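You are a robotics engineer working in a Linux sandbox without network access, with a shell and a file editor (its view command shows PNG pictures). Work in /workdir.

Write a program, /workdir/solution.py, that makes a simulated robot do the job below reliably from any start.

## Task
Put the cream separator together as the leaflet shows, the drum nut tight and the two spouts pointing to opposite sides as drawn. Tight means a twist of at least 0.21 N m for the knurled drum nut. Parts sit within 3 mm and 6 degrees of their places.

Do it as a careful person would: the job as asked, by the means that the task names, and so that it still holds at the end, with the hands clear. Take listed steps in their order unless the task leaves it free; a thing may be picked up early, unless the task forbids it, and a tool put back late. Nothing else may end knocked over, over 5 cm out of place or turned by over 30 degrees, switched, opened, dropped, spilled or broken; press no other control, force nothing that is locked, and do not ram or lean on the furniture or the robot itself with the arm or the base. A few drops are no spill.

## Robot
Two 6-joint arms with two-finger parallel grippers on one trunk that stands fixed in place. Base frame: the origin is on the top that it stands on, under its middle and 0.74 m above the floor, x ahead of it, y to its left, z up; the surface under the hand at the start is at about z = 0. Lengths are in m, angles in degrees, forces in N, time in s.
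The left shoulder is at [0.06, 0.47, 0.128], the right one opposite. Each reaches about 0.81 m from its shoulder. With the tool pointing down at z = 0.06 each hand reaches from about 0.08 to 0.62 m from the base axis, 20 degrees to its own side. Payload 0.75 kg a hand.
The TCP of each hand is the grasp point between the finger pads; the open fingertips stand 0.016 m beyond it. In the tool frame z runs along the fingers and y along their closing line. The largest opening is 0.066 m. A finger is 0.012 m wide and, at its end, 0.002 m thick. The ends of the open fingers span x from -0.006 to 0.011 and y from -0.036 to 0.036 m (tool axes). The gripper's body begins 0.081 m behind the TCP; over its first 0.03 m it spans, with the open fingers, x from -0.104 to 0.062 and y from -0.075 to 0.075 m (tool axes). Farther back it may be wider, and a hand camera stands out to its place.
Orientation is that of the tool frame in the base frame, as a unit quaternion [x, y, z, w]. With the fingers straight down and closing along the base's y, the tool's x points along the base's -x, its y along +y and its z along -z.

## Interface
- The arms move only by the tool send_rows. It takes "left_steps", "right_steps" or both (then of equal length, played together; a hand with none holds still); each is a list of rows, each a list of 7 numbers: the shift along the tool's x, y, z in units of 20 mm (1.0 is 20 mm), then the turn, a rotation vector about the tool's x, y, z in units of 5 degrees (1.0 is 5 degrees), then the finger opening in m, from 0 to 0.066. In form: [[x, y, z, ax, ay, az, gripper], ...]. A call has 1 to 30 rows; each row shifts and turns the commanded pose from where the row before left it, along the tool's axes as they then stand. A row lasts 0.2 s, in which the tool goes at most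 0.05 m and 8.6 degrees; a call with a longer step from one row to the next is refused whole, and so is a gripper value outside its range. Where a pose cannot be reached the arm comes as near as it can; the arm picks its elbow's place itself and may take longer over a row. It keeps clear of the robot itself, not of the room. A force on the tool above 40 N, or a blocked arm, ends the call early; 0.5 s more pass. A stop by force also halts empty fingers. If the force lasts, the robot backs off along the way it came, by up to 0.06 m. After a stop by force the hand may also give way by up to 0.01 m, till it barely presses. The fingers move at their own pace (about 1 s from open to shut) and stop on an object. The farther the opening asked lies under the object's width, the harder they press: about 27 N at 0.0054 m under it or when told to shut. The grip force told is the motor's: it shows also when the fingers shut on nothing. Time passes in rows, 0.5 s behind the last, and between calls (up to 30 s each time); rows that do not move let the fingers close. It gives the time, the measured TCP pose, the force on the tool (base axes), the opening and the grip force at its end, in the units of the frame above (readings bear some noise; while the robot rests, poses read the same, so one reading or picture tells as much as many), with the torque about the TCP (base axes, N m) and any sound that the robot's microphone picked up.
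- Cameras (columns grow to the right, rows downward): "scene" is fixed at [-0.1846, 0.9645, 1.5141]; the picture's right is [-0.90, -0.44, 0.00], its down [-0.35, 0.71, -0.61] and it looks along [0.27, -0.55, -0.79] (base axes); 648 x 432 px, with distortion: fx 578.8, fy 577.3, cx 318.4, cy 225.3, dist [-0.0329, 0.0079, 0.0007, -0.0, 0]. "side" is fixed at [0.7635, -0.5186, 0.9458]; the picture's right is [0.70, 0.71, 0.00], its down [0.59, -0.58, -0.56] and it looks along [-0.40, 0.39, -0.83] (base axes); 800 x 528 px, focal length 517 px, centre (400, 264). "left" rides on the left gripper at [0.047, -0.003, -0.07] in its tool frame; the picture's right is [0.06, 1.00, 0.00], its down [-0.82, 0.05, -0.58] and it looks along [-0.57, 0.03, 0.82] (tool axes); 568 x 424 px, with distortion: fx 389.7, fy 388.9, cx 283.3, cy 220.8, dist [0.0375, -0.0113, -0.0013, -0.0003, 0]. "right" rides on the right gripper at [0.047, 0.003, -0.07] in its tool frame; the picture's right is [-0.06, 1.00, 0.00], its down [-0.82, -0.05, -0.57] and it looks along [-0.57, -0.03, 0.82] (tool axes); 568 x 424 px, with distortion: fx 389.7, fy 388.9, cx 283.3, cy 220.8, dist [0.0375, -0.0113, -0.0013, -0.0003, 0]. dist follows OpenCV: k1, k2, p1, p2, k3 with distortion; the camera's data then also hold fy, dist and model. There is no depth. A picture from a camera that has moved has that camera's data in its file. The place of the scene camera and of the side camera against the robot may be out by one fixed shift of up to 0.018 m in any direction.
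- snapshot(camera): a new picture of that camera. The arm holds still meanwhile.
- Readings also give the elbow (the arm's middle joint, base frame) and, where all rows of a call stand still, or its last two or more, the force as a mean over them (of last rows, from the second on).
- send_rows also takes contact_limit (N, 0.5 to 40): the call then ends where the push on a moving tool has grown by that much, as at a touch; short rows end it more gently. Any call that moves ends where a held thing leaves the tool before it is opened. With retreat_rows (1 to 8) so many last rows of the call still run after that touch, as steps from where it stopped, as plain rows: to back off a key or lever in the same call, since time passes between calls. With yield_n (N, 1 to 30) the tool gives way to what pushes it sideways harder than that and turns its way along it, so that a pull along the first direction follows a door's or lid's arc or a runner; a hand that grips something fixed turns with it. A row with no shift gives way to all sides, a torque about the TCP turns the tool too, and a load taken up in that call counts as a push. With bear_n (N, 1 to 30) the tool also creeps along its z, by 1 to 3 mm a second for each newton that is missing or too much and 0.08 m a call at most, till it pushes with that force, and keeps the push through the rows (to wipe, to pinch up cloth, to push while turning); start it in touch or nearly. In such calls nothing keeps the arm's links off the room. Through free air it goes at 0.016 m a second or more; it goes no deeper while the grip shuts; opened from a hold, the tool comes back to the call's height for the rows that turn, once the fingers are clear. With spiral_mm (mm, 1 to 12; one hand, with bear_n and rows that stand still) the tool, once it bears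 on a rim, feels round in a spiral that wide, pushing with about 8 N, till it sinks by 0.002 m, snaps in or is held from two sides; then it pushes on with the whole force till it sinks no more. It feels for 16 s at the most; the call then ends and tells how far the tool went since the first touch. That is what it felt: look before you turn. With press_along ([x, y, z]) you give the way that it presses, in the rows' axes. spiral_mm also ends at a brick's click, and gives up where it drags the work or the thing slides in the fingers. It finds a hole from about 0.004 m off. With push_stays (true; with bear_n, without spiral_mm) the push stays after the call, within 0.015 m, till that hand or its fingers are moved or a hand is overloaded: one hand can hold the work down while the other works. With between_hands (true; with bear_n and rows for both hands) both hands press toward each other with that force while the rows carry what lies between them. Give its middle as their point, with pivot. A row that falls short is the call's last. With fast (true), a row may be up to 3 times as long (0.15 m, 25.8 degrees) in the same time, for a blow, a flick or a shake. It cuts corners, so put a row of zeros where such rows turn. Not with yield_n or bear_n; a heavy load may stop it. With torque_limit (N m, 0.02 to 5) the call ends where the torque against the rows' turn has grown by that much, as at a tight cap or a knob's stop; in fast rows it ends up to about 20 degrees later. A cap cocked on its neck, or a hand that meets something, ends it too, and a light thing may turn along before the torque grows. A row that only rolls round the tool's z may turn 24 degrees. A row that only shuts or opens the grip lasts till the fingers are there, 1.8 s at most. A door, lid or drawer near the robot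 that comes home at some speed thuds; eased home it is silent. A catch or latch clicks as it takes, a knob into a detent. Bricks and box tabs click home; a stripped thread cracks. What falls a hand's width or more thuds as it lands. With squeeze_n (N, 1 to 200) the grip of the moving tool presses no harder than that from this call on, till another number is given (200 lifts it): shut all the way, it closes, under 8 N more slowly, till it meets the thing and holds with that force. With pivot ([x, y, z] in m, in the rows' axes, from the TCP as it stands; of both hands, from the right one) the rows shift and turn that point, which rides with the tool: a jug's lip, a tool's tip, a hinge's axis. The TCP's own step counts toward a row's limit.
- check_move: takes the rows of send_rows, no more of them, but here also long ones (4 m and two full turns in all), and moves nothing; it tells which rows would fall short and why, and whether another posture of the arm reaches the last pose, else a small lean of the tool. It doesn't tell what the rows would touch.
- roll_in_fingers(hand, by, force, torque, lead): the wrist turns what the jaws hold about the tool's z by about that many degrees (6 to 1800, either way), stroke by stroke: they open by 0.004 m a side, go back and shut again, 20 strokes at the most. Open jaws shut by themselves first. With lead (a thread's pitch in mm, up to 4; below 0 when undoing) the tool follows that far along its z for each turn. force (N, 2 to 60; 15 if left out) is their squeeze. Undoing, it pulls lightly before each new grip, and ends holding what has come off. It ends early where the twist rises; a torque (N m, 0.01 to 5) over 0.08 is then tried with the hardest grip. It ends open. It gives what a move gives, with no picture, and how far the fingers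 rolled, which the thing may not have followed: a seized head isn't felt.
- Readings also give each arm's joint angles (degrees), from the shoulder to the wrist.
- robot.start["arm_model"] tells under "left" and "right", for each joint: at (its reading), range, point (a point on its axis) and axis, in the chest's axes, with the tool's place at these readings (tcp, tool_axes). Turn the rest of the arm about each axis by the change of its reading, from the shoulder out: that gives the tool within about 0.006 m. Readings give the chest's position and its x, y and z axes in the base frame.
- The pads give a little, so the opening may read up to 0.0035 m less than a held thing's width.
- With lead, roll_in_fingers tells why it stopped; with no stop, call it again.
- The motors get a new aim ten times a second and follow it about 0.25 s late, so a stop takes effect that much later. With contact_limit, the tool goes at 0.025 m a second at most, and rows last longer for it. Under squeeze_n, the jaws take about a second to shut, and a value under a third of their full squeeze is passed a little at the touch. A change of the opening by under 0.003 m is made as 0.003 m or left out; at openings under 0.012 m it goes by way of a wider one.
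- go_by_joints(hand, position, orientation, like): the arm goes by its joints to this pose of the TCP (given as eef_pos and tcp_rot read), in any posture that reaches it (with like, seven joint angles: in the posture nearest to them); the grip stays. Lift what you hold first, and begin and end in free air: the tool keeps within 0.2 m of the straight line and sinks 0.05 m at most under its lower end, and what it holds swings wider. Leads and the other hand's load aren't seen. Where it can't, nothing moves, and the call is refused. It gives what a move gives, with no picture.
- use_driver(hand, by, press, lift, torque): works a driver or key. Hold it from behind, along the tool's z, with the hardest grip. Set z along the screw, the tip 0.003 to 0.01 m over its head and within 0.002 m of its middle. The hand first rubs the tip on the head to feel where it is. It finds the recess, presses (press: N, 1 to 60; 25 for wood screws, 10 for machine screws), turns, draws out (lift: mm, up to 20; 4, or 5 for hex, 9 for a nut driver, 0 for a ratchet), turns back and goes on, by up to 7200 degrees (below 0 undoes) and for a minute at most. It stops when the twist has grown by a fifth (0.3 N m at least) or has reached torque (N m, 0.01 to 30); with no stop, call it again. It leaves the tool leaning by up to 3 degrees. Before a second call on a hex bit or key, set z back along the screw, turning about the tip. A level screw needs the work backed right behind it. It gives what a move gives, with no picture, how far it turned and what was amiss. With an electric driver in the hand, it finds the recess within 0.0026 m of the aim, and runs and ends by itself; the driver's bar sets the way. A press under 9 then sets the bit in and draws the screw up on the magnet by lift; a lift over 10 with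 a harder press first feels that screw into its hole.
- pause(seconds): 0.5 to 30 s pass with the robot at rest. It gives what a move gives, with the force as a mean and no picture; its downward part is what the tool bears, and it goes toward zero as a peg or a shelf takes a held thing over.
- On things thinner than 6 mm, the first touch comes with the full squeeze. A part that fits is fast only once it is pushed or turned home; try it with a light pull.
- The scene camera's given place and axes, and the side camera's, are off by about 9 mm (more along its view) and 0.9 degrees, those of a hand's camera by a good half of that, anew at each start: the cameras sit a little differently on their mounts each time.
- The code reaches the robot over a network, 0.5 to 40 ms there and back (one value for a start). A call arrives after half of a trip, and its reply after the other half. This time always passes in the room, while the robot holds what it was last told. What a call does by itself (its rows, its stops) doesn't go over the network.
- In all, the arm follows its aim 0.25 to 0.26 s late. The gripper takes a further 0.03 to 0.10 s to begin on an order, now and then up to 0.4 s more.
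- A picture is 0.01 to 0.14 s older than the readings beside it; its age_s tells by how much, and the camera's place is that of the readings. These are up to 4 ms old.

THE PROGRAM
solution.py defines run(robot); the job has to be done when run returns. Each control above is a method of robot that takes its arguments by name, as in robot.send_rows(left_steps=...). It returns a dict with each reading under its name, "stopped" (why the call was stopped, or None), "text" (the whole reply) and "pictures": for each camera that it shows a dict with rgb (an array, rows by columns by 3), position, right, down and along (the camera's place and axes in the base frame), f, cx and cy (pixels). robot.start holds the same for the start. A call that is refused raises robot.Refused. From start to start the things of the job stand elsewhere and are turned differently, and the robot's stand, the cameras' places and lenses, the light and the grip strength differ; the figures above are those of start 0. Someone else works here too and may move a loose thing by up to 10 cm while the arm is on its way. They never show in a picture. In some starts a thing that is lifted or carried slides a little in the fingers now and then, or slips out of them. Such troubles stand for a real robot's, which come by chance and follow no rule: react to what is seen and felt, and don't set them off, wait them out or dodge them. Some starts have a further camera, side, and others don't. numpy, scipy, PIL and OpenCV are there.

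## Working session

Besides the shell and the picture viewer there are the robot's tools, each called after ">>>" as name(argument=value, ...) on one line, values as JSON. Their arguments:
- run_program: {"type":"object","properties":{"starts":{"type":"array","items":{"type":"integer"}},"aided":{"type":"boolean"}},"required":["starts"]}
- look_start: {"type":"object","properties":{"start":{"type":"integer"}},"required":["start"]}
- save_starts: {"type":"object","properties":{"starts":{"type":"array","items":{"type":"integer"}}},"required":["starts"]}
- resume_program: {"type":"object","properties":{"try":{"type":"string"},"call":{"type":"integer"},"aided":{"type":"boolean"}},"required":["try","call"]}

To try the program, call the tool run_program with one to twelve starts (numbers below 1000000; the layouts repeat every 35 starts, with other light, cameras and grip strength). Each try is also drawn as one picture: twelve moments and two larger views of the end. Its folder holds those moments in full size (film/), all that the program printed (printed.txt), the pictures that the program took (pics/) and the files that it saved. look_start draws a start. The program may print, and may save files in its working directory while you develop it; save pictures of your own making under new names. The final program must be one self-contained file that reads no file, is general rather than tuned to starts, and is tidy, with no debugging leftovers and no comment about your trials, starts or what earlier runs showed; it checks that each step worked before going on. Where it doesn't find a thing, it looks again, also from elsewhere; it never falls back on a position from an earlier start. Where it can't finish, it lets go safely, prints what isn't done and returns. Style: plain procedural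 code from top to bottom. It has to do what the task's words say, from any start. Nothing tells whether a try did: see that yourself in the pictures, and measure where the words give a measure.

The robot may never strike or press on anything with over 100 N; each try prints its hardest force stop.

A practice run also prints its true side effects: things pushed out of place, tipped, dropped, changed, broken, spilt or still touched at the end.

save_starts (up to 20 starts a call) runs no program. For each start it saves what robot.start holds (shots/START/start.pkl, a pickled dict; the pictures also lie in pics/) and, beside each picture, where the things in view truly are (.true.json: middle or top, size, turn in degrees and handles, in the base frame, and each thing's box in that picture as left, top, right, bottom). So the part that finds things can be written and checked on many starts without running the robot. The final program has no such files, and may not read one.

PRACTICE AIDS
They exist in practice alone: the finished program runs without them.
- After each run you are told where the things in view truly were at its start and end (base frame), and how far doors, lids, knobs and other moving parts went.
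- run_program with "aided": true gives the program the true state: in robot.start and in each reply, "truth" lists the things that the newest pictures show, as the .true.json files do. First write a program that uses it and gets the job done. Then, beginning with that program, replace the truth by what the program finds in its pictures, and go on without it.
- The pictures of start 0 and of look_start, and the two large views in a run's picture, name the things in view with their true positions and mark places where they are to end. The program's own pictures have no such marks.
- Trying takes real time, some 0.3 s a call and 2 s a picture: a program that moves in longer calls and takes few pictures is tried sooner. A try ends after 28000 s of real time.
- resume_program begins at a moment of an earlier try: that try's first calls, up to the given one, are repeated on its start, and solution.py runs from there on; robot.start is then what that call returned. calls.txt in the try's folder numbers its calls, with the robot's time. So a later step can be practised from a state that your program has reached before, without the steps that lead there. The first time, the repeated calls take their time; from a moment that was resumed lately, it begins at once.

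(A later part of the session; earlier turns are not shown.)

```bash
cd /workdir; cat src/60_finding.py src/65_looking.py
```

```text
# ---------------------------------------------------------------------------------------------
# Finding things

TABLE = np.array([[-40.0, -680.0], [760.0, 600.0]])           # where a thing can be reached at all
MIDDLE = np.array([370.0, -30.0, 0.0])                        # where both hands reach well
LOOSE_FIT = spread(8.0, 4 * DEG)


def make_thing(name, pose, state="standing"):
    return Record(name=name, shape=SHAPES[name], pose=pose, state=state, hits=0.0, misses=0, turned=False)


def convincing(view, form, fit, quality=0.55):
    return fit is not None and fit.quality > quality and colour_share(view, form, fit) > 0.55


def merit(fit):
    """Ranks fits that differ in how much of a shape they cover."""
    return fit.quality * np.sqrt(fit.share) * len(fit.pixels) ** 0.15


def upright(pose, form):
    return frame([pose[0, 3], pose[1, 3], form.rest])


def locate(view, form, pose, reach, others=()):
    """Fits a shape that is within reach of this pose. A fit from the pose itself is preferred."""
    widths = (2.5, 2, 1.5, 1.5, 1, 1)
    direct = fit_pose(view, form, pose, others, LOOSE_FIT, widths)
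    if direct and direct.quality > 0.85:
        return direct
    tilts = grid(*[span(min(reach / 6, 6), 3) * DEG] * 2, [0])
    while True:
        shifts = sight_shifts(view, pose, reach, reach)
        pose = ranked_poses(view, form, [moved(pose, spin=tilt) for tilt in tilts], shifts, others)[0]
        if reach < 12:
            break
        reach /= 3
    found = fit_pose(view, form, pose, others, LOOSE_FIT, widths)
    return found if not direct or (found and found.quality > direct.quality + 0.03) else direct


def best_fit(view, form, fit, poses, shifts, others=()):
    """The best of a given fit and of those that begin at these poses and shifts."""
    rivals = [fit_pose(view, form, pose, others, LOOSE_FIT, (4, 4, 3, 2, 1.5, 1.5, 1, 1))
              for pose in ranked_poses(view, form, poses, shifts, others)[:8]]
    return max(filter(None, [fit, *rivals]), default=None,
               key=lambda rival: (rival.quality - (0.27 if rival is fit else 0.3)) * len(rival.pixels))


def red_place(view):
    """Where a view shows a large red patch in the middle of the table, if it does."""
    red = cv2.morphologyEx((colour_maps(view)["red"] & (view.covered == 0)).astype(np.uint8),
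                           cv2.MORPH_CLOSE, np.ones((15, 15)))
    _, _, stats, centres = cv2.connectedComponentsWithStats(red)
    places = pixels_on_level(view, centres[1:], SHAPES["base"].height / 2)
    areas = stats[1:, 4] * (length(places - view.pose[:3, 3]) / view.focal[0]) ** 2
    areas[length(places - MIDDLE) > 230] = 0
    return places[areas.argmax()] * [1, 1, 0] if areas.max(initial=0) > 2500 else None


def sight_base(view, place):
    """Fits the base near this place in a view, which need not be calibrated yet."""
    fit = locate(view, SHAPES["base"], frame(place), 40)
    return fit if convincing(view, SHAPES["base"], fit) and fit.share > 0.7 else None


def sight_known(w, view, target=None):
    """Measures the things that the view should show, and counts for each whether it does."""
    for thing in present(w):
        if (thing.state in ("held", "loose") or length(thing.pose[:3, 3] - view.pose[:3, 3]) > 560
                or sighting_of(view, thing)):
            continue
        others = present(w, thing)
        share = visible_edges(view, thing.shape, thing.pose, others)[2]
        if share < (0.1 if thing is target else 0.25 if thing.state == "seated" else 0.45):
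            continue
        reach = doubt(w, view, thing)
        fit = locate(view, thing.shape, thing.pose, reach, others)
        if (convincing(view, thing.shape, fit, 0.45 if thing is target else 0.55)
                and length((fit.pose - thing.pose)[:2, 3]) < 4 + 2 * reach):
            add_sighting(view, thing, fit)
            thing.hits, thing.misses = thing.hits + fit.quality * fit.share, 0
        elif share > 0.8:
            thing.misses += 1


def sighting_of(view, thing):
    return next((sighting for sighting in view.sightings if sighting.thing is thing), None)


def candidates(view, form, free, stances):
    """The poses at which a shape lies best on the view's edges, the best first. Each is one of
    these stances, shifted over the table."""
    middles, eye, found = [carry(stance, Z * form.height / 2) for stance in stances], view.pose[:3, 3], []
    level, wanted = np.mean(middles, 0)[2], free & (direction_maps(view).max(0) > 70)
    for pixel in grid(np.arange(36, view.size[0] + 26, 71), np.arange(36, view.size[1] + 26, 71)):
        centre = pixels_on_level(view, pixel[None], level)[0]
        far = length(centre - eye)
        margin = 36 + form.radius * view.focal[0] / far * 0.7
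        (left, top), (right, bottom) = np.maximum(pixel - margin, 0).astype(int), (pixel + margin).astype(int)
        if far > 600 or wanted[top:bottom, left:right].sum() < 25:
            continue
        shifts = pixels_on_level(view, pixel + grid(span(36, 2), span(36, 2)), level) - centre
        for stance, middle in zip(stances, middles):
            pose = moved(stance, (centre - middle) * [1, 1, 0])
            points, tangents = outline(form, local(pose, eye), 5 * far / view.focal[0])
            if len(points) < 10:
                continue
            pick = np.linspace(0, len(points) - 1, 70).astype(int)
            points, tangents = carry(pose, points[pick]), tangents[pick] @ pose[:3, :3].T
            normals = unit(project(view, points + 0.1 * tangents) - project(view, points))[:, ::-1] * [1, -1]
            scores = edge_scores(view, points, normals, shifts)
            for _ in range(2):
                best = scores.argmax()
                found.append((scores[best], moved(pose, shifts[best])))
                scores[length(shifts - shifts[best]) < form.radius] = 0
    return [pose for score, pose in sorted(found, key=lambda entry: -entry[0])
            if score > 0.2 and (pose[:2, 3] > TABLE[0]).all() and (pose[:2, 3] < TABLE[1]).all()]


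def apart(form, poses, count, each=1):
    """The first so many of these poses, with no more than some of them at any one place."""
    kept, places = [], np.zeros((0, 3))
    for pose in poses:
        place = carry(pose, Z * form.height / 2)
        if (length(places - place) < form.radius).sum() < each:
            kept, places = kept + [pose], np.vstack([places, place])
        if len(kept) == count:
            break
    return kept


def unexplained(view, colour):
    """Which pixels have this colour and show neither a finger nor a thing that the view measured."""
    free = (view.covered == 0).astype(np.uint8)
    for sighting in view.sightings:
        points = visible_edges(view, sighting.thing.shape, sighting.thing.pose)[0]
        if len(points) and colour in ("white", "black", sighting.thing.shape.colour):
            hull = cv2.convexHull(project(view, points).astype(np.int32))
            cv2.polylines(cv2.fillConvexPoly(free, hull, 0), [hull], True, 0, 9)
    return (free > 0) & colour_maps(view)[colour]


def overlap(first, second):
    apart = length(first.pose[:2, 3] - second.pose[:2, 3])
    return apart < 0.8 * (first.shape.radius + second.shape.radius)


def sight_new(w, view, names):
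    """Looks for things of these kinds in a calibrated view and adds them to the known ones."""
    known, found = present(w), []
    for name in names:
        form = SHAPES[name]
        poses = candidates(view, form, unexplained(view, form.colour), [frame(Z * form.rest)])
        for pose in apart(form, poses, 12 if name == "disc" else 3):
            thing = make_thing(name, pose)
            if any(overlap(thing, s.thing) and s.thing.hits > 1.5 for s in view.sightings):
                continue
            others = [other for other in known if not overlap(thing, other)]
            fit = locate(view, form, thing.pose, 5, others)
            if (convincing(view, form, fit, 0.6) and fit.share > 0.55 and lean_of(fit.pose) < 7 * DEG
                    and abs(fit.pose[2, 3] - form.rest) < 12):
                thing.pose, thing.hits = upright(fit.pose, form), fit.quality * fit.share
                found.append((merit(fit), thing, fit))
    for _, thing, fit in sorted(found, key=lambda entry: -entry[0]):
        rivals = [other for other in present(w) if other.state != "held" and overlap(thing, other)]
        if all(other.misses and (other.hits < 1.5 or other.name == thing.name) for other in rivals):
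            for other in rivals:
                other.state = "gone"
            w.things.append(thing)
            add_sighting(view, thing, fit)


def lowest(form, pose):
    """The height of a shape's lowest point."""
    return pose[2, 3] + (form.profile @ [-np.sin(lean_of(pose)), pose[2, 2]]).min()


def shrunk(view, free, scale):
    """A smaller copy of a view, in which only edges on and beside the free pixels count."""
    size = (view.size * scale).astype(int)
    rgb, shown = (cv2.resize(image, size, interpolation=cv2.INTER_AREA) for image in (view.rgb, free.astype(np.uint8)))
    return Record(rgb=rgb, covered=1 - cv2.dilate(shown, np.ones((5, 5))), directions=None, pose=view.pose, size=size,
                  focal=view.focal * size / view.size, centre=(view.centre + 0.5) * size / view.size - 0.5,
                  lens=view.lens)


def fallen_fits(w, view, name):
    """The fits of a part in any posture to what a view shows and no known thing explains."""
    form, stances, fits = SHAPES[name], [], []
    size, free = np.hypot(form.radius, form.height / 2), unexplained(view, form.colour)
    for lean in np.arange(0, 91 if name in ("seal", "nut") else 181, 10) * DEG:
        for way in np.linspace(0, 2 * np.pi, int(36 * np.sin(lean)) + 1, endpoint=False):
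            pose = frame(rotation=turn(lean * np.array([np.cos(way), np.sin(way), 0])))
            stances.append(raised(pose, 3 - lowest(form, pose)))
    small = shrunk(view, free, min(0.07 * view.pose[2, 3] / size, 1))
    poses = (pose for pose in candidates(small, form, small.covered == 0, stances)
             if gaps_to(w.leaflet, np.linspace(carry(pose, Z * form.height / 2), view.pose[:3, 3], 30)).min() > 0)
    for pose in apart(form, poses, 24, 8):
        middle = carry(pose, Z * form.height / 2)
        leans = [turned_about(pose, middle, pose[:3, :3] @ lean) for lean in grid(*[span(6, 3) * DEG] * 2, [0])]
        fit = best_fit(view, form, None, leans, sight_shifts(view, pose, 0.12 * size + 2, 20), present(w))
        fit = fit and locate(view, form, fit.pose, 4, present(w))
        if convincing(view, form, fit, 0.6) and fit.share > 0.45 and -10 < lowest(form, fit.pose) < 50:
            fits.append(fit)
    return sorted(fits, key=lambda fit: -merit(fit))


def mark_scores(w, views, name, poses):
    """How well a thing's marks lie on edges of these views at each of these poses."""
    edges = np.array(MARKS[name], float)
    counts = np.clip(length(edges[:, 1] - edges[:, 0]) / 6, 1, 14).astype(int)
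    points = np.vstack([start + (end - start) * ((np.arange(count) + 0.5) / count)[:, None]
                        for (start, end), count in zip(edges, counts)])
    tangents = np.repeat(unit(edges[:, 1] - edges[:, 0]), counts, axis=0)
    poses = np.array(poses)
    points = np.einsum("pij,nj->pni", poses[:, :3, :3], points) + poses[:, None, :3, 3]
    tangents = np.einsum("pij,nj->pni", poses[:, :3, :3], tangents)
    total, count = np.zeros(len(poses)), np.zeros(len(poses))
    for view in views:
        pixels = project(view, points)
        shown = in_sight(view, pixels) & (local(view.pose, points)[..., 2] > 10)
        if len(poses) < 1000:
            shown[shown] = unhidden(points[shown], view.pose[:3, 3], present(w))
        along = project(view, points[shown] + 0.1 * tangents[shown]) - pixels[shown]
        layers = np.round(np.arctan2(-along[:, 0], along[:, 1]) * 12 / np.pi).astype(int) % 12
        column, row = (pixels[shown] + 0.5).astype(int).T
        scores = np.zeros(shown.shape)
        scores[shown] = direction_maps(view)[layers, row, column] / 255
        if SHAPES[name].colour in ("blue", "yellow"):
            tinted = cv2.dilate(colour_maps(view)[SHAPES[name].colour].astype(np.uint8), np.ones((5, 5)))
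            scores[shown] *= tinted[row, column]
        total, count = total + scores.sum(1), count + shown.sum(1)
    return total / (count + 0.7 * points.shape[1])


def find_yaw(w, thing, views):
    """Turns a thing about its axis to where its marks are seen. Tells whether they are, clearly."""
    yaws = span(45 if thing.name in ("base", "bottom") else 180, 1) * DEG
    scores = mark_scores(w, views, thing.name, [thing.pose @ frame(rotation=turn(yaw * Z)) for yaw in yaws])
    best = yaws[scores.argmax()]
    near = np.abs(wrap(yaws - best)) < 3.5 * DEG
    if scores.max() < max(0.1, 2 * np.median(scores)):
        return False
    yaw = best + np.average(wrap(yaws - best)[near], weights=scores[near] ** 3)
    thing.pose[:3, :3], thing.turned = thing.pose[:3, :3] @ turn(yaw * Z), True
    return True


def find_leaflet(w, views):
    """Finds the leaflet's stand from its foot and side edges."""
    def best(places, count):
        poses = [frame([x, y, 0], turn(yaw * DEG * Z)) for x, y, yaw in places]
        return places[np.argsort(-mark_scores(w, views, "leaflet", poses))[:count]]

    views = [view for view in views if view.pose[0, 2] > 0]
    lines = best(grid(np.arange(480, 760, 2), [0], span(24, 1)), 12)
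    places = np.vstack([line + grid([0], span(200, 2), [0]) @ turn(line[2] * DEG * Z).T for line in lines])
    x, y, yaw = best(places, 1)[0]
    return make_thing("leaflet", frame([x, y, 0], turn(yaw * DEG * Z) @ LEAFLET_LEAN))


# ---------------------------------------------------------------------------------------------
# Looking around

CAMERA = np.array([47.0, 0.0, -70.0])                         # in the tool's frame
SIGHT = unit(np.array([-0.42, 0.0, 0.9]))                     # from the camera past the fingertips
CELLS = np.array([cell for cell in grid(np.arange(0, 750, 30), np.arange(-660, 601, 30), [25])
                  if 130 < min(length((cell - shoulder)[:2]) for shoulder in SHOULDER.values()) < 700])


def snapshot(w, arm):
    picture = w.robot.snapshot(camera=arm.hand)["pictures"][arm.hand]
    if arm.mount_quality < 0.9 and arm.width > WIDE - 1:
        find_mount(arm, picture)
    for view in w.views:
        view.light = view.directions = view.colours = None
    w.views.append(hand_view(arm, picture))
    return w.views[-1]


def forget_pictures(w):
    for view in w.views:
        view.rgb = view.light = view.directions = view.colours = view.covered = None


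def missing(w):
    """The kinds of things of which not all are known for sure."""
    names = [step.name for step in STEPS] + ["holder"]
    sure = [thing.name for thing in present(w)
            if thing.state != "standing" or (thing.hits > 1.2 and thing.misses < 2)]
    return [name for name in dict.fromkeys(names) if sure.count(name) < names.count(name)]


def forget(w, thing):
    """Notes that a thing has left its place. What it was laid out on stays behind."""
    if thing.state != "standing" or thing.hits > 1.2:
        w.last_seen[thing.name] = thing.pose[:3, 3] * [1, 1, 0]
        if thing.state == "standing" and thing.shape.rest:
            stand = "seal stand" if thing.name == "seal" else "peg"
            w.fixtures.append(make_thing(stand, frame(w.last_seen[thing.name])))
    thing.state = "gone"


def weed(w):
    """Drops the things that were seen by mistake, or twice, or have turned up elsewhere."""
    standing = [thing for thing in present(w, w.base) if thing.state == "standing"]
    for thing in sorted(standing, key=lambda thing: thing.hits):
        kin = [other for other in present(w, thing) if other.name == thing.name]
        surplus = sum(other.hits > 1.2 and not other.misses for other in kin) >= max(
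            sum(step.name == thing.name for step in STEPS), 1)
        if (thing.misses > 1.1 * thing.hits or (surplus and (thing.misses or thing.hits < 1.2))
                or any(other.state == "standing" and overlap(thing, other) for other in kin)):
            forget(w, thing)


def study(w, view, target=None):
    """Measures all that a view shows, looks in it for what is missing, and calibrates the arm."""
    sight_known(w, view, target)
    calibrate(w)
    weed(w)
    if missing(w):
        sight_new(w, view, missing(w))
        calibrate(w)
    return view


def looking_at(target, axes, distance):
    return frame(target - axes @ (CAMERA + distance * SIGHT), axes)


def bearing_of(arm, place):
    offset = place - SHOULDER[arm.hand]
    return np.arctan2(offset[1], offset[0])


def view_from(w, arm, pose):
    """The view that the open hand would have at this pose; None if it cannot get there."""
    q = joints_for(arm, pose)
    if q is None or joint_room(arm, q) < 3 * DEG or room(w, arm, [q], hand_points(WIDE))[0] < 18:
        return None
    return Record(**vars(arm.blank), pose=pose @ arm.mount, q=q, arm=arm, tool=pose)


def look_from(w, place):
    """Takes a picture from a place that view_from gave; None if the hand does not get there."""
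    try:
        take_turn(w, place.arm).opening = WIDE
        travel(w, place.arm, place.tool)
    except Mishap:
        return None
    return snapshot(w, place.arm)


def look_closely(w, arm, thing, yaw, tilt, level=0.5, back=0.0):
    """Takes a picture of a thing from close by, with the hand turned about like this if it can be.
    The camera aims at this share of the thing's height and stands so much farther back."""
    form, best = thing.shape, (np.inf, None)
    target = carry(thing.pose, Z * form.height * level)
    near = 125 + 1.2 * form.radius + 0.45 * form.height + back
    options = grid(span(180, 30) * DEG, np.arange(-12, 61, 12) * DEG, (0, 40, 100))
    costs = np.abs(options - [0, tilt, 0]) @ [1 / (30 * DEG), 1 / (16 * DEG), 1 / 40]
    for cost, (swing, lean, farther) in sorted(zip(costs, options), key=lambda entry: entry[0]):
        if cost >= best[0]:
            break
        view = view_from(w, arm, looking_at(target, pointing(yaw + swing, lean), near + farther))
        if view:
            share = visible_edges(view, form, thing.pose, present(w, thing))[2]
            best = min(best, (cost + 12 * max(0.8 - share, 0), view.tool), key=lambda entry: entry[0])
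    if best[1] is None:
        raise Mishap(f"the {thing.name} cannot be looked at")
    arm.opening = WIDE
    travel(w, arm, best[1])
    return snapshot(w, arm)


def coverage(w, view):
    """How well a view shows each cell of the table, from 0 to 0.9."""
    eye, shown = view.pose[:3, 3], local(view.pose, CELLS)[:, 2] > 0
    for offset in (22 * X, -22 * X, 22 * Y, -22 * Y):
        shown &= in_sight(view, project(view, CELLS + offset))
    shown[shown] = unhidden(CELLS[shown], eye, [thing for thing in present(w) if thing.shape.height > 50])
    return shown * np.clip((600 - length(CELLS - eye)) / 200, 0, 0.9)


def lookouts(w, arm):
    """Views of the table from all over an arm's reach."""
    inward, views = -np.sign(SHOULDER[arm.hand][1]), []
    for bearing, yaw in grid(np.arange(-45, 91, 15) * inward, (-45, 0, 45)) * DEG:
        for reach, height, tilt in ((190, 220, -22), (260, 250, -12), (350, 260, -8), (440, 240, -6),
                                    (480, 230, 2), (360, 340, 0)):
            view = view_from(w, arm, around_shoulder(arm, bearing, reach, height, yaw, tilt * DEG))
            if view:
                view.shown = coverage(w, view)
                views.append(view)
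    return views


def search(w, found, unseen, limit):
    """Looks over the table, first where most is unseen, until found is true of a view."""
    places = [view for arm in w.arms.values() for view in lookouts(w, arm)]

    def worth(place):
        way = np.abs(place.q - true_joints(place.arm)).max() / (40 * DEG)
        return place.shown @ unseen / (3 + way + 4 * (place.arm is not w.working))

    for _ in range(min(limit, len(places))):
        view = look_from(w, places.pop(int(np.argmax([worth(place) for place in places]))))
        if view and found(study(w, view)):
            return
        unseen = unseen * (1 - coverage(w, view)) if view else unseen
        for thing in present(w):
            if thing.state == "standing" and thing.hits <= 1.2 and not thing.misses:
                unseen[length((CELLS - thing.pose[:3, 3])[:, :2]).argmin()] += 4


def sight_fallen(w, view, name):
    """Looks in a view for a part that lies anyhow, and makes sure of it from another side."""
    form, fits = SHAPES[name], fallen_fits(w, view, name)
    if not fits:
        return
    thing, scored = make_thing(name, fits[0].pose, "loose"), []
    offset = thing.pose[:3, 3] - view.pose[:3, 3]
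    yaw = np.arctan2(offset[1], offset[0])
    yaw += 50 * DEG * np.sign(wrap(bearing_of(view.arm, thing.pose[:3, 3]) - yaw))
    try:
        second = study(w, look_closely(w, view.arm, thing, yaw, 24 * DEG, back=20))
    except Mishap:
        return
    for fit in fits:
        again = locate(second, form, fit.pose, 11, present(w))
        if (convincing(second, form, again, 0.6) and again.share > 0.45 and again.pose[:3, 2] @ fit.pose[:3, 2] > 0.99
                and length((again.pose - fit.pose)[:3, 3]) < 12):
            scored.append((merit(fit) + merit(again) + 0.05 * again.pose[2, 2], again.pose))
    if scored and name in missing(w):
        thing.pose = max(scored, key=lambda entry: entry[0])[1]
        if not any(length((other.pose - thing.pose)[:3, 3]) < 8 for other in present(w)):
            w.things.append(thing)


def find_again(w, name, limit):
    """Searches for a part that has fallen or was moved, first around where it was last."""
    def found(view):
        if name in missing(w):
            sight_fallen(w, view, name)
        return name not in missing(w)

    way = length((CELLS - w.last_seen.get(name, MIDDLE))[:, :2])
    search(w, found, 0.02 + np.exp(-(way / 110) ** 2), limit)


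def find_base(w, arm, guess):
    """Looks at the base from three sides, which gives the arm its first calibration. Until then
    the hand aims by where its own pictures show red."""
    seen, options = [], grid(span(48, 12), (6, 14, 22, 30)) * DEG
    for attempt in range(16):
        if guess is None:
            guess = MIDDLE + [-40 * (attempt // 6), 120 * np.sin(2 * attempt), 0]
        side = np.array([(0, 22), (48, 6), (-48, 6)][(attempt + len(seen)) // 2 % 3]) * DEG
        poses = [looking_at(guess + 40 * Z, pointing(bearing_of(arm, guess) + swing, tilt), 255)
                 for swing, tilt in options[np.argsort(length(options - side))]]
        place = next(filter(None, (view_from(w, arm, pose) for pose in poses)), None)
        view = place and look_from(w, place)
        guess = view and red_place(view)
        fit = guess is not None and sight_base(view, guess)
        if fit:
            if w.base is None:
                w.base = make_thing("base", upright(fit.pose, SHAPES["base"]), "seated")
                w.things.append(w.base)
            add_sighting(view, w.base, fit)
            calibrate(w, 3)
            seen, guess = seen + [view], w.base.pose[:3, 3]
        if len(seen) == 3:
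            break
    if len(seen) < 2:
        raise Mishap(f"the {arm.hand} hand does not find the base")
    for view in seen:
        study(w, view)


def survey(w):
    """Calibrates both arms and finds the base, the leaflet and the parts."""
    for arm in w.arms.values():
        travel(w, arm, around_shoulder(arm, arm.read[0], 260, 260))
        park(w, arm)
    guess = red_place(make_view(w.robot.snapshot(camera="scene")["pictures"]["scene"]))
    for arm in w.arms.values():
        find_base(w, arm, w.base.pose[:3, 3] if w.base else guess)
    unseen = np.prod([1 - coverage(w, view) for view in w.views], axis=0)
    search(w, lambda view: not set(missing(w)) - {"holder"}, unseen, 24)
    for thing in present(w):
        if thing.name in MARKS and thing.name != "bottom":
            find_yaw(w, thing, [view for view in w.views if sighting_of(view, thing)])
    w.leaflet, w.floor = find_leaflet(w, w.views), 0.0
    w.fixtures.append(w.leaflet)
    forget_pictures(w)
```

```bash
cd /workdir; sed -n 1,380p src/70_handling.py
```

```text
# ---------------------------------------------------------------------------------------------
# Handling the parts

def part(name, mate, seat, entry, tips, width, opening, squeeze, wall=0.0, drop=0.0, yaw=None, stroke=0.0,
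         feel=False):
    """A step of the leaflet. The part is centred on its mate and ends at the height seat; entry
    above that it begins to be guided, and drop above that it is let go. The fingertips take it
    at the height tips of the part: across its middle, or by its wall at this radius. It ends
    turned by yaw against the base, and the hand has to be able to turn it by stroke there.
    With feel, the grip and the mate are firm enough to feel for the way in."""
    return Record(**locals())


STEPS = [
    part("bottom", "base", 67, 13, tips=50, width=14, opening=40, squeeze=200, stroke=90 * DEG, feel=True),
    part("seal", "bottom", 88, 3.5, tips=2.5, width=3.7, opening=16, squeeze=8, wall=28.1, drop=4.8),
    part("distributor", "bottom", 91, 76, tips=44, width=20.2, opening=44, squeeze=20, feel=True),
    *[part("disc", "distributor", 95 + 3.5 * k, 37.5 - 3.5 * k, tips=-5.5, width=51, opening=64, squeeze=14,
           drop=8.5 - 0.2 * k) for k in range(8)],
    part("top disc", "distributor", 123, 9, tips=17, width=27.6, opening=46, squeeze=20, feel=True),
    part("hood", "bottom", 92, 18, tips=56, width=36.2, opening=54, squeeze=25, feel=True),
    part("nut", "hood", 154.4, 12.6, tips=6, width=32, opening=48, squeeze=200, drop=8.6, stroke=100 * DEG),
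    part("skim spout", "base", 65, 7, tips=57.5, width=7.6, opening=24, squeeze=200, wall=47.3, yaw=90 * DEG),
    part("cream spout", "skim spout", 125, 7, tips=43.5, width=7.6, opening=24, squeeze=200, wall=47.3,
         yaw=-90 * DEG),
    part("chamber", "cream spout", 171, 7, tips=22, width=4.2, opening=22, squeeze=200, wall=49),
    part("float", "chamber", 183, 8, tips=15, width=16, opening=34, squeeze=15),
    part("bowl", "chamber", 203, 7, tips=48, width=3.7, opening=24, squeeze=200, wall=84.1),
    part("tap", "bowl", 213, 18.5, tips=70, width=22, opening=44, squeeze=200),
]
TIGHT = 0.21                           # N m
WRIST_FRICTION = 0.05                  # N m, which the twist's reading has on top
PITCH = 1.5
CLEAR = 14.0                           # how much higher the fingers leave a part than they come to it


def mate_of(w, step):
    return next(thing for thing in [w.base] + w.stack if thing.name == step.mate)


def seat_of(w, step, yaw, height=0.0):
    """The pose of a part at this height above its place."""
    return frame([*mate_of(w, step).pose[:2, 3], step.seat + height], turn(yaw * Z))


def hover_height(w, step):
    """How far above its place a part is clear of the machine."""
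    reach = SHAPES[step.name].radius + 10
    top = max(thing.pose[2, 3] + z for thing in [w.base] + w.stack for r, z in thing.shape.profile if r < reach)
    return max(top - step.seat, step.entry) + 22


def grip_on(step, yaw, tilt, side):
    """The tool's pose in the frame of the part. Tilted fingers meet it a little behind their
    tips. On the seal the hand leans outward, to clear the drum's stem."""
    axes = turn(-5 * DEG * side * (step.name == "seal") * X) @ pointing(0, tilt)
    tips = np.array([(6 if step.wall else 3) * np.sin(tilt), side * step.wall, step.tips])
    return frame(rotation=turn(yaw * Z)) @ frame(tips - axes @ TIPS, axes)


def rise_of(step, thing=None):
    """From how far above the fingers come down on a part."""
    aslant = 0.0 if thing is None else np.sin(lean_of(thing.pose))
    return SHAPES[step.name].height - step.tips + 10 + 20 * aslant


def shortfall(step, thing):
    """By how much what a part lies on keeps the fingertips from going as low as they should."""
    ground = lowest(thing.shape, thing.pose)
    return max(ground - carry(thing.pose, Z * step.tips)[2], 0) if ground < 10 else 0.0


def strain(arm, poses):
    """A cost for how near these poses are to the arm's limits."""
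    path = [joints_for(arm, pose) for pose in poses]
    if any(q is None or joint_room(arm, q) < 4 * DEG for q in path):
        return np.inf
    _, _, elbow, roll, bend, spin = np.array(path).T / DEG
    return np.max(np.maximum(52 - elbow, 0) ** 2 / 100 + np.maximum(28 - bend, 0) ** 2 / 100
                  + (roll / 70) ** 2 + (spin / 120) ** 2)


def crowding(w, arm, poses, openings, *but):
    """A cost for how near the hand comes to things at these poses and openings."""
    cloud = np.vstack([hand_points(opening, False) for opening in openings])
    gap = room(w, arm, [joints_for(arm, pose) for pose in poses], cloud, *but).min()
    return (16 / gap) ** 2 if gap > 2 else np.inf


def taking(arm, step, thing, yaw, tilt, side):
    """A way to take a part. It costs more the more the hand leans, above all along its closing line."""
    grip = grip_on(step, yaw, tilt, side)
    poses = [raised(thing.pose @ grip, shortfall(step, thing) + height)
             for height in (0, max(rise_of(step, thing), 35))]
    lean, slope = np.pi - lean_of(poses[0]), poses[0][2, 1]
    cost = strain(arm, poses) + (lean / (34 * DEG)) ** 2 + (tilt / (34 * DEG)) ** 2 + (slope / 0.1) ** 2
    return Record(arm=arm, yaw=yaw, tilt=tilt, grip=grip, poses=poses, cost=cost, crowding=None)


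def placing(w, arm, step, yaw, tilt, side):
    """A way to put a part in its place."""
    hover = max(hover_height(w, step), step.drop + rise_of(step) + CLEAR)
    poses = [seat_of(w, step, swing, height) @ grip_on(step, yaw, tilt, side)
             for swing in {-step.stroke / 2, 0, step.stroke / 2} for height in (step.drop, hover)]
    return Record(yaw=yaw, poses=poses, cost=strain(arm, poses), crowding=None)


def cheapest_plan(w, step, thing, options):
    """A plan from the best of these pairs of a way to take a part and a way to place it, if any."""
    best = (np.inf, None, None)
    for cost, pick, place in sorted([(pick.cost + place.cost + 0.5 * (pick.arm is not w.working), pick, place)
                                     for pick, place in options], key=lambda option: option[0]):
        if cost >= best[0]:
            break
        if pick.crowding is None:
            fingers = carry(pick.poses[0], hand_points(step.opening, False))
            own = gaps_to(thing, np.vstack([fingers, fingers + 10 * Z])).min()
            pick.crowding = crowding(w, pick.arm, pick.poses, (step.opening, step.width), thing) if own > 1 else np.inf
        if place.crowding is None:
            place.crowding = crowding(w, pick.arm, place.poses, [step.width + 9], thing)
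        best = min(best, (cost + pick.crowding + place.crowding, pick, place), key=lambda option: option[0])
    cost, pick, place = best
    return pick and Record(step=step, thing=thing, arm=pick.arm, tilt=pick.tilt, grip=pick.grip, cost=cost, tries=0,
                           aside=not place.poses, place_yaw=place.yaw, seat_yaw=place.yaw - pick.yaw)


def plan_step(w, step, thing):
    """The hand and the grip that suit both taking a part and putting it in its place."""
    options = []
    for arm in w.arms.values():
        yaws = bearing_of(arm, w.base.pose[:3, 3]) + span(70, 10) * DEG
        for tilt, side in grid(np.arange(0, 50, 7) * DEG, (-1, 1) if step.wall else [0]):
            places = [placing(w, arm, step, yaw, tilt, side) for yaw in yaws]
            if step.yaw is None:
                picks = [taking(arm, step, thing, yaw, tilt, side)
                         for yaw in span(180, 90 if thing.turned else 15) * DEG]
                options += [(pick, place) for pick in picks for place in places]
            else:
                options += [(taking(arm, step, thing, place.yaw - step.yaw - yaw_of(w.base.pose), tilt, side), place)
                            for place in places]
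    return None if shortfall(step, thing) > 2.5 else cheapest_plan(w, step, thing, options)


def plan_aside(w, thing):
    """The hand and the grip that suit taking a part to another spot, if possible so as to stand it up."""
    step, options = next(step for step in STEPS if step.name == thing.name), []
    for tilt, side in grid(span(91, 7) * DEG, (-1, 1) if step.wall else [0]):
        over_table = carry(grip_on(step, 0, tilt, side), hand_points(0, False))[:, 2].min() + thing.shape.rest
        anywhere = Record(yaw=0.0, poses=[], cost=20.0 * (over_table < 8 or abs(tilt) > 65 * DEG), crowding=0.0)
        options += [(taking(arm, step, thing, yaw, tilt, side), anywhere)
                    for arm in w.arms.values() for yaw in span(180, 15) * DEG]
    return cheapest_plan(w, step, thing, options)


def read_yaw(w, thing, view=None):
    """Finds which way a spout points, with further pictures if this one does not show it."""
    if view and find_yaw(w, thing, [view]):
        return
    arm = take_turn(w, min(w.arms.values(), key=lambda arm: length(thing.pose[:3, 3] - SHOULDER[arm.hand])))
    for swing in np.array([0, 60, -60]) * DEG:
        view = study(w, look_closely(w, arm, thing, bearing_of(arm, thing.pose[:3, 3]) + swing, 0, back=90), thing)
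        if find_yaw(w, thing, [view]):
            return
    raise Mishap(f"the channel of the {thing.name} is not seen")


def next_plan(w, step):
    """How to get on with a step: by fetching a part for it, or else by first standing that part, or
    one that is in its way, at another spot."""
    def laid_out():
        return [thing for thing in present(w) if thing.state in ("standing", "loose") and thing.name != "holder"]

    if step.name in missing(w):
        find_again(w, step.name, 3 if any(thing.name == step.name for thing in laid_out()) else 30)
    parts = sorted([thing for thing in laid_out() if thing.name == step.name],
                   key=lambda thing: (thing.state != "loose", thing.misses, -min(thing.hits, 1.5), thing.pose[0, 3]))
    if not parts:
        raise Mishap(f"the {step.name} is not found")
    for thing in parts:
        if step.yaw is not None and not thing.turned:
            read_yaw(w, thing)
        plan = plan_step(w, step, thing) or (thing.state == "loose" and plan_aside(w, thing))
        if plan:
            return plan
    for thing in sorted(laid_out(), key=lambda thing: length((thing.pose - parts[0].pose)[:2, 3]))[1:4]:
        without = Record(**{**vars(w), "things": present(w, thing)})
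        plan = plan_step(without, step, parts[0]) and plan_aside(w, thing)
        if plan:
            return plan
    plan = plan_aside(w, parts[0])
    if not plan:
        raise Mishap(f"the {step.name} is out of reach")
    return plan


def measure_anew(w, view, thing):
    """Studies a close view of a thing. Tells whether the thing is there."""
    sighting = sighting_of(study(w, view, thing), thing)
    if thing.state == "loose":
        fit = locate(view, thing.shape, thing.pose, 5, present(w, thing))
        if convincing(view, thing.shape, fit, 0.45):
            thing.pose = aligned(thing.pose, fit.pose)
        return convincing(view, thing.shape, fit, 0.45)
    if sighting and sighting.trust < 0.3:
        former = make_thing(thing.name, thing.pose.copy(), "gone")
        for other in w.views[:-1]:
            if sighting_of(other, thing):
                sighting_of(other, thing).thing = former
        calibrate(w, 3)
    return sighting is not None


def grip_spread(arm, shift, spin):
    """The covariance of a hold that is unsure by a shift at the fingertips and a turn about them."""
    lever = np.eye(6)
    lever[:3, 3:] = np.cross(np.eye(3), arm.hold[:3, 3] - TIPS).T
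    return lever @ spread(shift, spin) @ lever.T


def gripping(arm, step):
    """Whether the fingers have closed on something as wide as the part."""
    return max(step.width - 4.5, 0.45) < arm.width < step.width + 5


def check_grip(arm, step):
    if not gripping(arm, step):
        raise Mishap(f"the {step.name} is not in the fingers")


def pick_up(w, plan):
    """Fetches a part by this plan."""
    arm, step, thing, w.plan = take_turn(w, plan.arm), plan.step, plan.thing, plan
    if w.measured is not arm and not plan.aside:
        measure_anew(w, look_closely(w, arm, mate_of(w, step), plan.place_yaw, plan.tilt), mate_of(w, step))
        w.measured = arm
    (x, y, z), yaw = -(thing.pose @ plan.grip)[:3, 0], yaw_of(thing.pose)
    view = look_closely(w, arm, thing, np.arctan2(y, x), max(np.arcsin(z), 0))
    if not measure_anew(w, view, thing):
        forget(w, thing)
        study(w, view)
        raise Mishap(f"the {step.name} is not where it was")
    if step.yaw is not None and find_yaw(w, thing, [view]) and abs(wrap(yaw_of(thing.pose) - yaw)) > 8 * DEG:
        raise Mishap(f"the {step.name} has been turned")
    arm.opening = step.opening
    travel(w, arm, run_up(arm, thing.pose @ plan.grip, TIPS, shortfall(step, thing) + rise_of(step, thing)))
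    if not measure_anew(w, snapshot(w, arm), thing):
        thing.misses += 1
        raise Mishap(f"the {step.name} is not where it was")
    pose = raised(thing.pose @ plan.grip, shortfall(step, thing))
    glide(w, arm, pose, 5)
    if tool_pose(arm)[2, 3] > pose[2, 3] + 7:
        raise Mishap(f"the fingers came down on the {step.name}")
    settle(w, arm, pose, TIPS, 1.0, 1.0 + shortfall(step, thing), 3)
    if shortfall(step, thing) > 2.5:
        press_down(w, arm, rows=5, bear_n=2)
    hold = invert(tool_pose(arm)) @ thing.pose
    set_fingers(w, arm, 0, step.squeeze)
    check_grip(arm, step)
    forget(w, thing)
    arm.held = make_thing(step.name, thing.pose.copy(), "held")
    arm.hold = moved(hold, Y * (invert(plan.grip) - hold)[1, 3])
    arm.unsure = grip_spread(arm, 0.6, np.array([3 if step.wall else 1, 1.5, 1]) * DEG)
    w.things.append(arm.held)
    lift(w, arm, step, 28)


def over_machine(w, arm):
    return length((tool_pose(arm) @ arm.hold - w.base.pose)[:2, 3]) < 20


def lift(w, arm, step, height):
    """Lifts the held part straight up; over the machine, until it is clear of it."""
    if over_machine(w, arm):
        height = hover_height(w, step) - height_above(arm, step)
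    rise(w, arm, tool_pose(arm), height)


def measure_hold(w, arm, step, view, known=False):
    """Refines how the part sits in the hand, from a view of either hand; unless that is about
    known, the part may have swung far. Tells whether it shows."""
    thing, tool = arm.held, tool_pose(arm)
    form, expected, others = thing.shape, tool @ arm.hold, present(w, arm.held)
    fit = locate(view, form, expected, 3, others)
    if not known and not convincing(view, form, fit, 0.85):
        sideways = span(8 if step.wall else 0, 4)
        swung = [tool @ turned_about(arm.hold, TIPS, swing) for swing in grid(sideways, span(28, 4), sideways) * DEG]
        fit = best_fit(view, form, fit, swung, sight_shifts(view, expected, 7, 7), others)
    if not convincing(view, form, fit, 0.45):
        return False
    thing.pose, sighting = fit.pose, make_sighting(view, thing, fit)
    study(w, view, None if w.plan.aside else mate_of(w, step))
    camera, weight = invert(tool_pose(arm)) @ view.pose, sighting.weight
    if view.arm is not arm:
        weight = loosened(weight, sighting.pose[:3, 3], 0.3, 0.025)
        arm.unsure = arm.unsure + grip_spread(arm, 0.7, 0.0)
    seen, axes = camera @ sighting.pose, np.kron(np.eye(2), camera[:3, :3])
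    weight = axes @ weight @ axes.T
    gap = np.r_[(seen - arm.hold)[:3, 3], np.cross(arm.hold[:3, 2], seen[:3, 2])]
    slid = grip_spread(arm, np.array([4, 0.4, 4]), np.array([10, 10, 10] if step.wall else [3, 10, 3]) * DEG)
    for unsure in (arm.unsure + grip_spread(arm, 0.2, 0.3 * DEG), arm.unsure + slid):
        gain = np.linalg.solve(np.eye(6) + weight @ unsure, weight)
        if gap @ gain @ gap < 20:
            break
    change = unsure @ gain @ gap
    arm.hold, arm.unsure = moved(arm.hold, change[:3], change[3:]), unsure - unsure @ gain @ unsure
    thing.pose = tool_pose(arm) @ arm.hold
    return True


def look_from_aside(w, arm, step):
    """Has the other hand look at the held part, and tells whether it shows. That also shows how
    the drum bottom's square hub is turned."""
    other, thing, hub, seen = other_arm(w, arm), arm.held, step.name == "bottom" and not w.plan.aside, False
    thing.pose = tool_pose(arm) @ arm.hold
    try:
        for swing in np.array([0, 30, -30] if hub else [0]) * DEG:
            view = look_closely(w, other, thing, bearing_of(other, thing.pose[:3, 3]) + swing, 56 * DEG, 0.1,
                                0 if hub else 70)
            seen, before = measure_hold(w, arm, step, view), yaw_of(thing.pose)
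            if seen and hub and find_yaw(w, thing, [view]):
                arm.hold = invert(tool_pose(arm)) @ thing.pose
                square = yaw_of(w.base.pose)
                turned = w.plan.seat_yaw + yaw_of(thing.pose) - before
                w.plan.seat_yaw = square + np.round((turned - square) / (90 * DEG)) * 90 * DEG
                break
    except Mishap:
        pass
    park(w, other)
    return seen


def holding_at(w, arm, step, height):
    """The tool's pose that has the held part upright at this height above its place."""
    return seat_of(w, step, w.plan.seat_yaw, height) @ invert(arm.hold)


def height_above(arm, step):
    """How far the held part is above its place."""
    return carry(tool_pose(arm), arm.hold[:3, 3])[2] - step.seat


def count_as_fallen(w, arm, step):
    """The seal hangs aslant in the fingers and is carried so. Takes for its hold the level pose
    that it will fall into about its lowest point."""
    lowest = carry(arm.hold, step.wall * unit(local(arm.hold, TIPS) * [1, 1, 0]))
    arm.hold = turned_about(arm.hold, lowest, np.cross(arm.hold[:3, 2], w.plan.grip[2, :3]))


def hold_at(w, arm, step, pose):
    """Brings the held part to a pose in free air and measures how it sits in the hand. The hand's
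    own camera sees little of a large part, so the other hand looks at that first."""
    known = False
    for attempt in range(3):
        travel(w, arm, pose @ invert(arm.hold))
        check_grip(arm, step)
        if attempt == 0 and arm.held.shape.radius > 45:
            known = look_from_aside(w, arm, step)
        if not (measure_hold(w, arm, step, snapshot(w, arm), known) or known or look_from_aside(w, arm, step)):
            raise Mishap(f"the {step.name} is not seen in the hand")
        if step.name == "seal":
            return count_as_fallen(w, arm, step)
        if lean_of(invert(pose) @ arm.held.pose) < 2 * DEG:
            return


def bring(w, arm, step):
    """Brings the held part to just above where it begins to be guided."""
    hover = hover_height(w, step)
    hold_at(w, arm, step, seat_of(w, step, w.plan.seat_yaw, hover))
    if step.name == "bottom" or (w.plan.tries > 1 and step.name != "seal"):
        look_from_aside(w, arm, step)
    over, entry = holding_at(w, arm, step, hover - 3), holding_at(w, arm, step, step.entry + 3)
    start = run_up(arm, entry, arm.hold[:3, 3], 9)
    drive(w, arm, straight_path(arm, tool_pose(arm), over, 5) + straight_path(arm, over, start, 10)
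          + straight_path(arm, start, entry, 3.5))
    settle(w, arm, entry, arm.hold[:3, 3], 0.5, 2.0)
```

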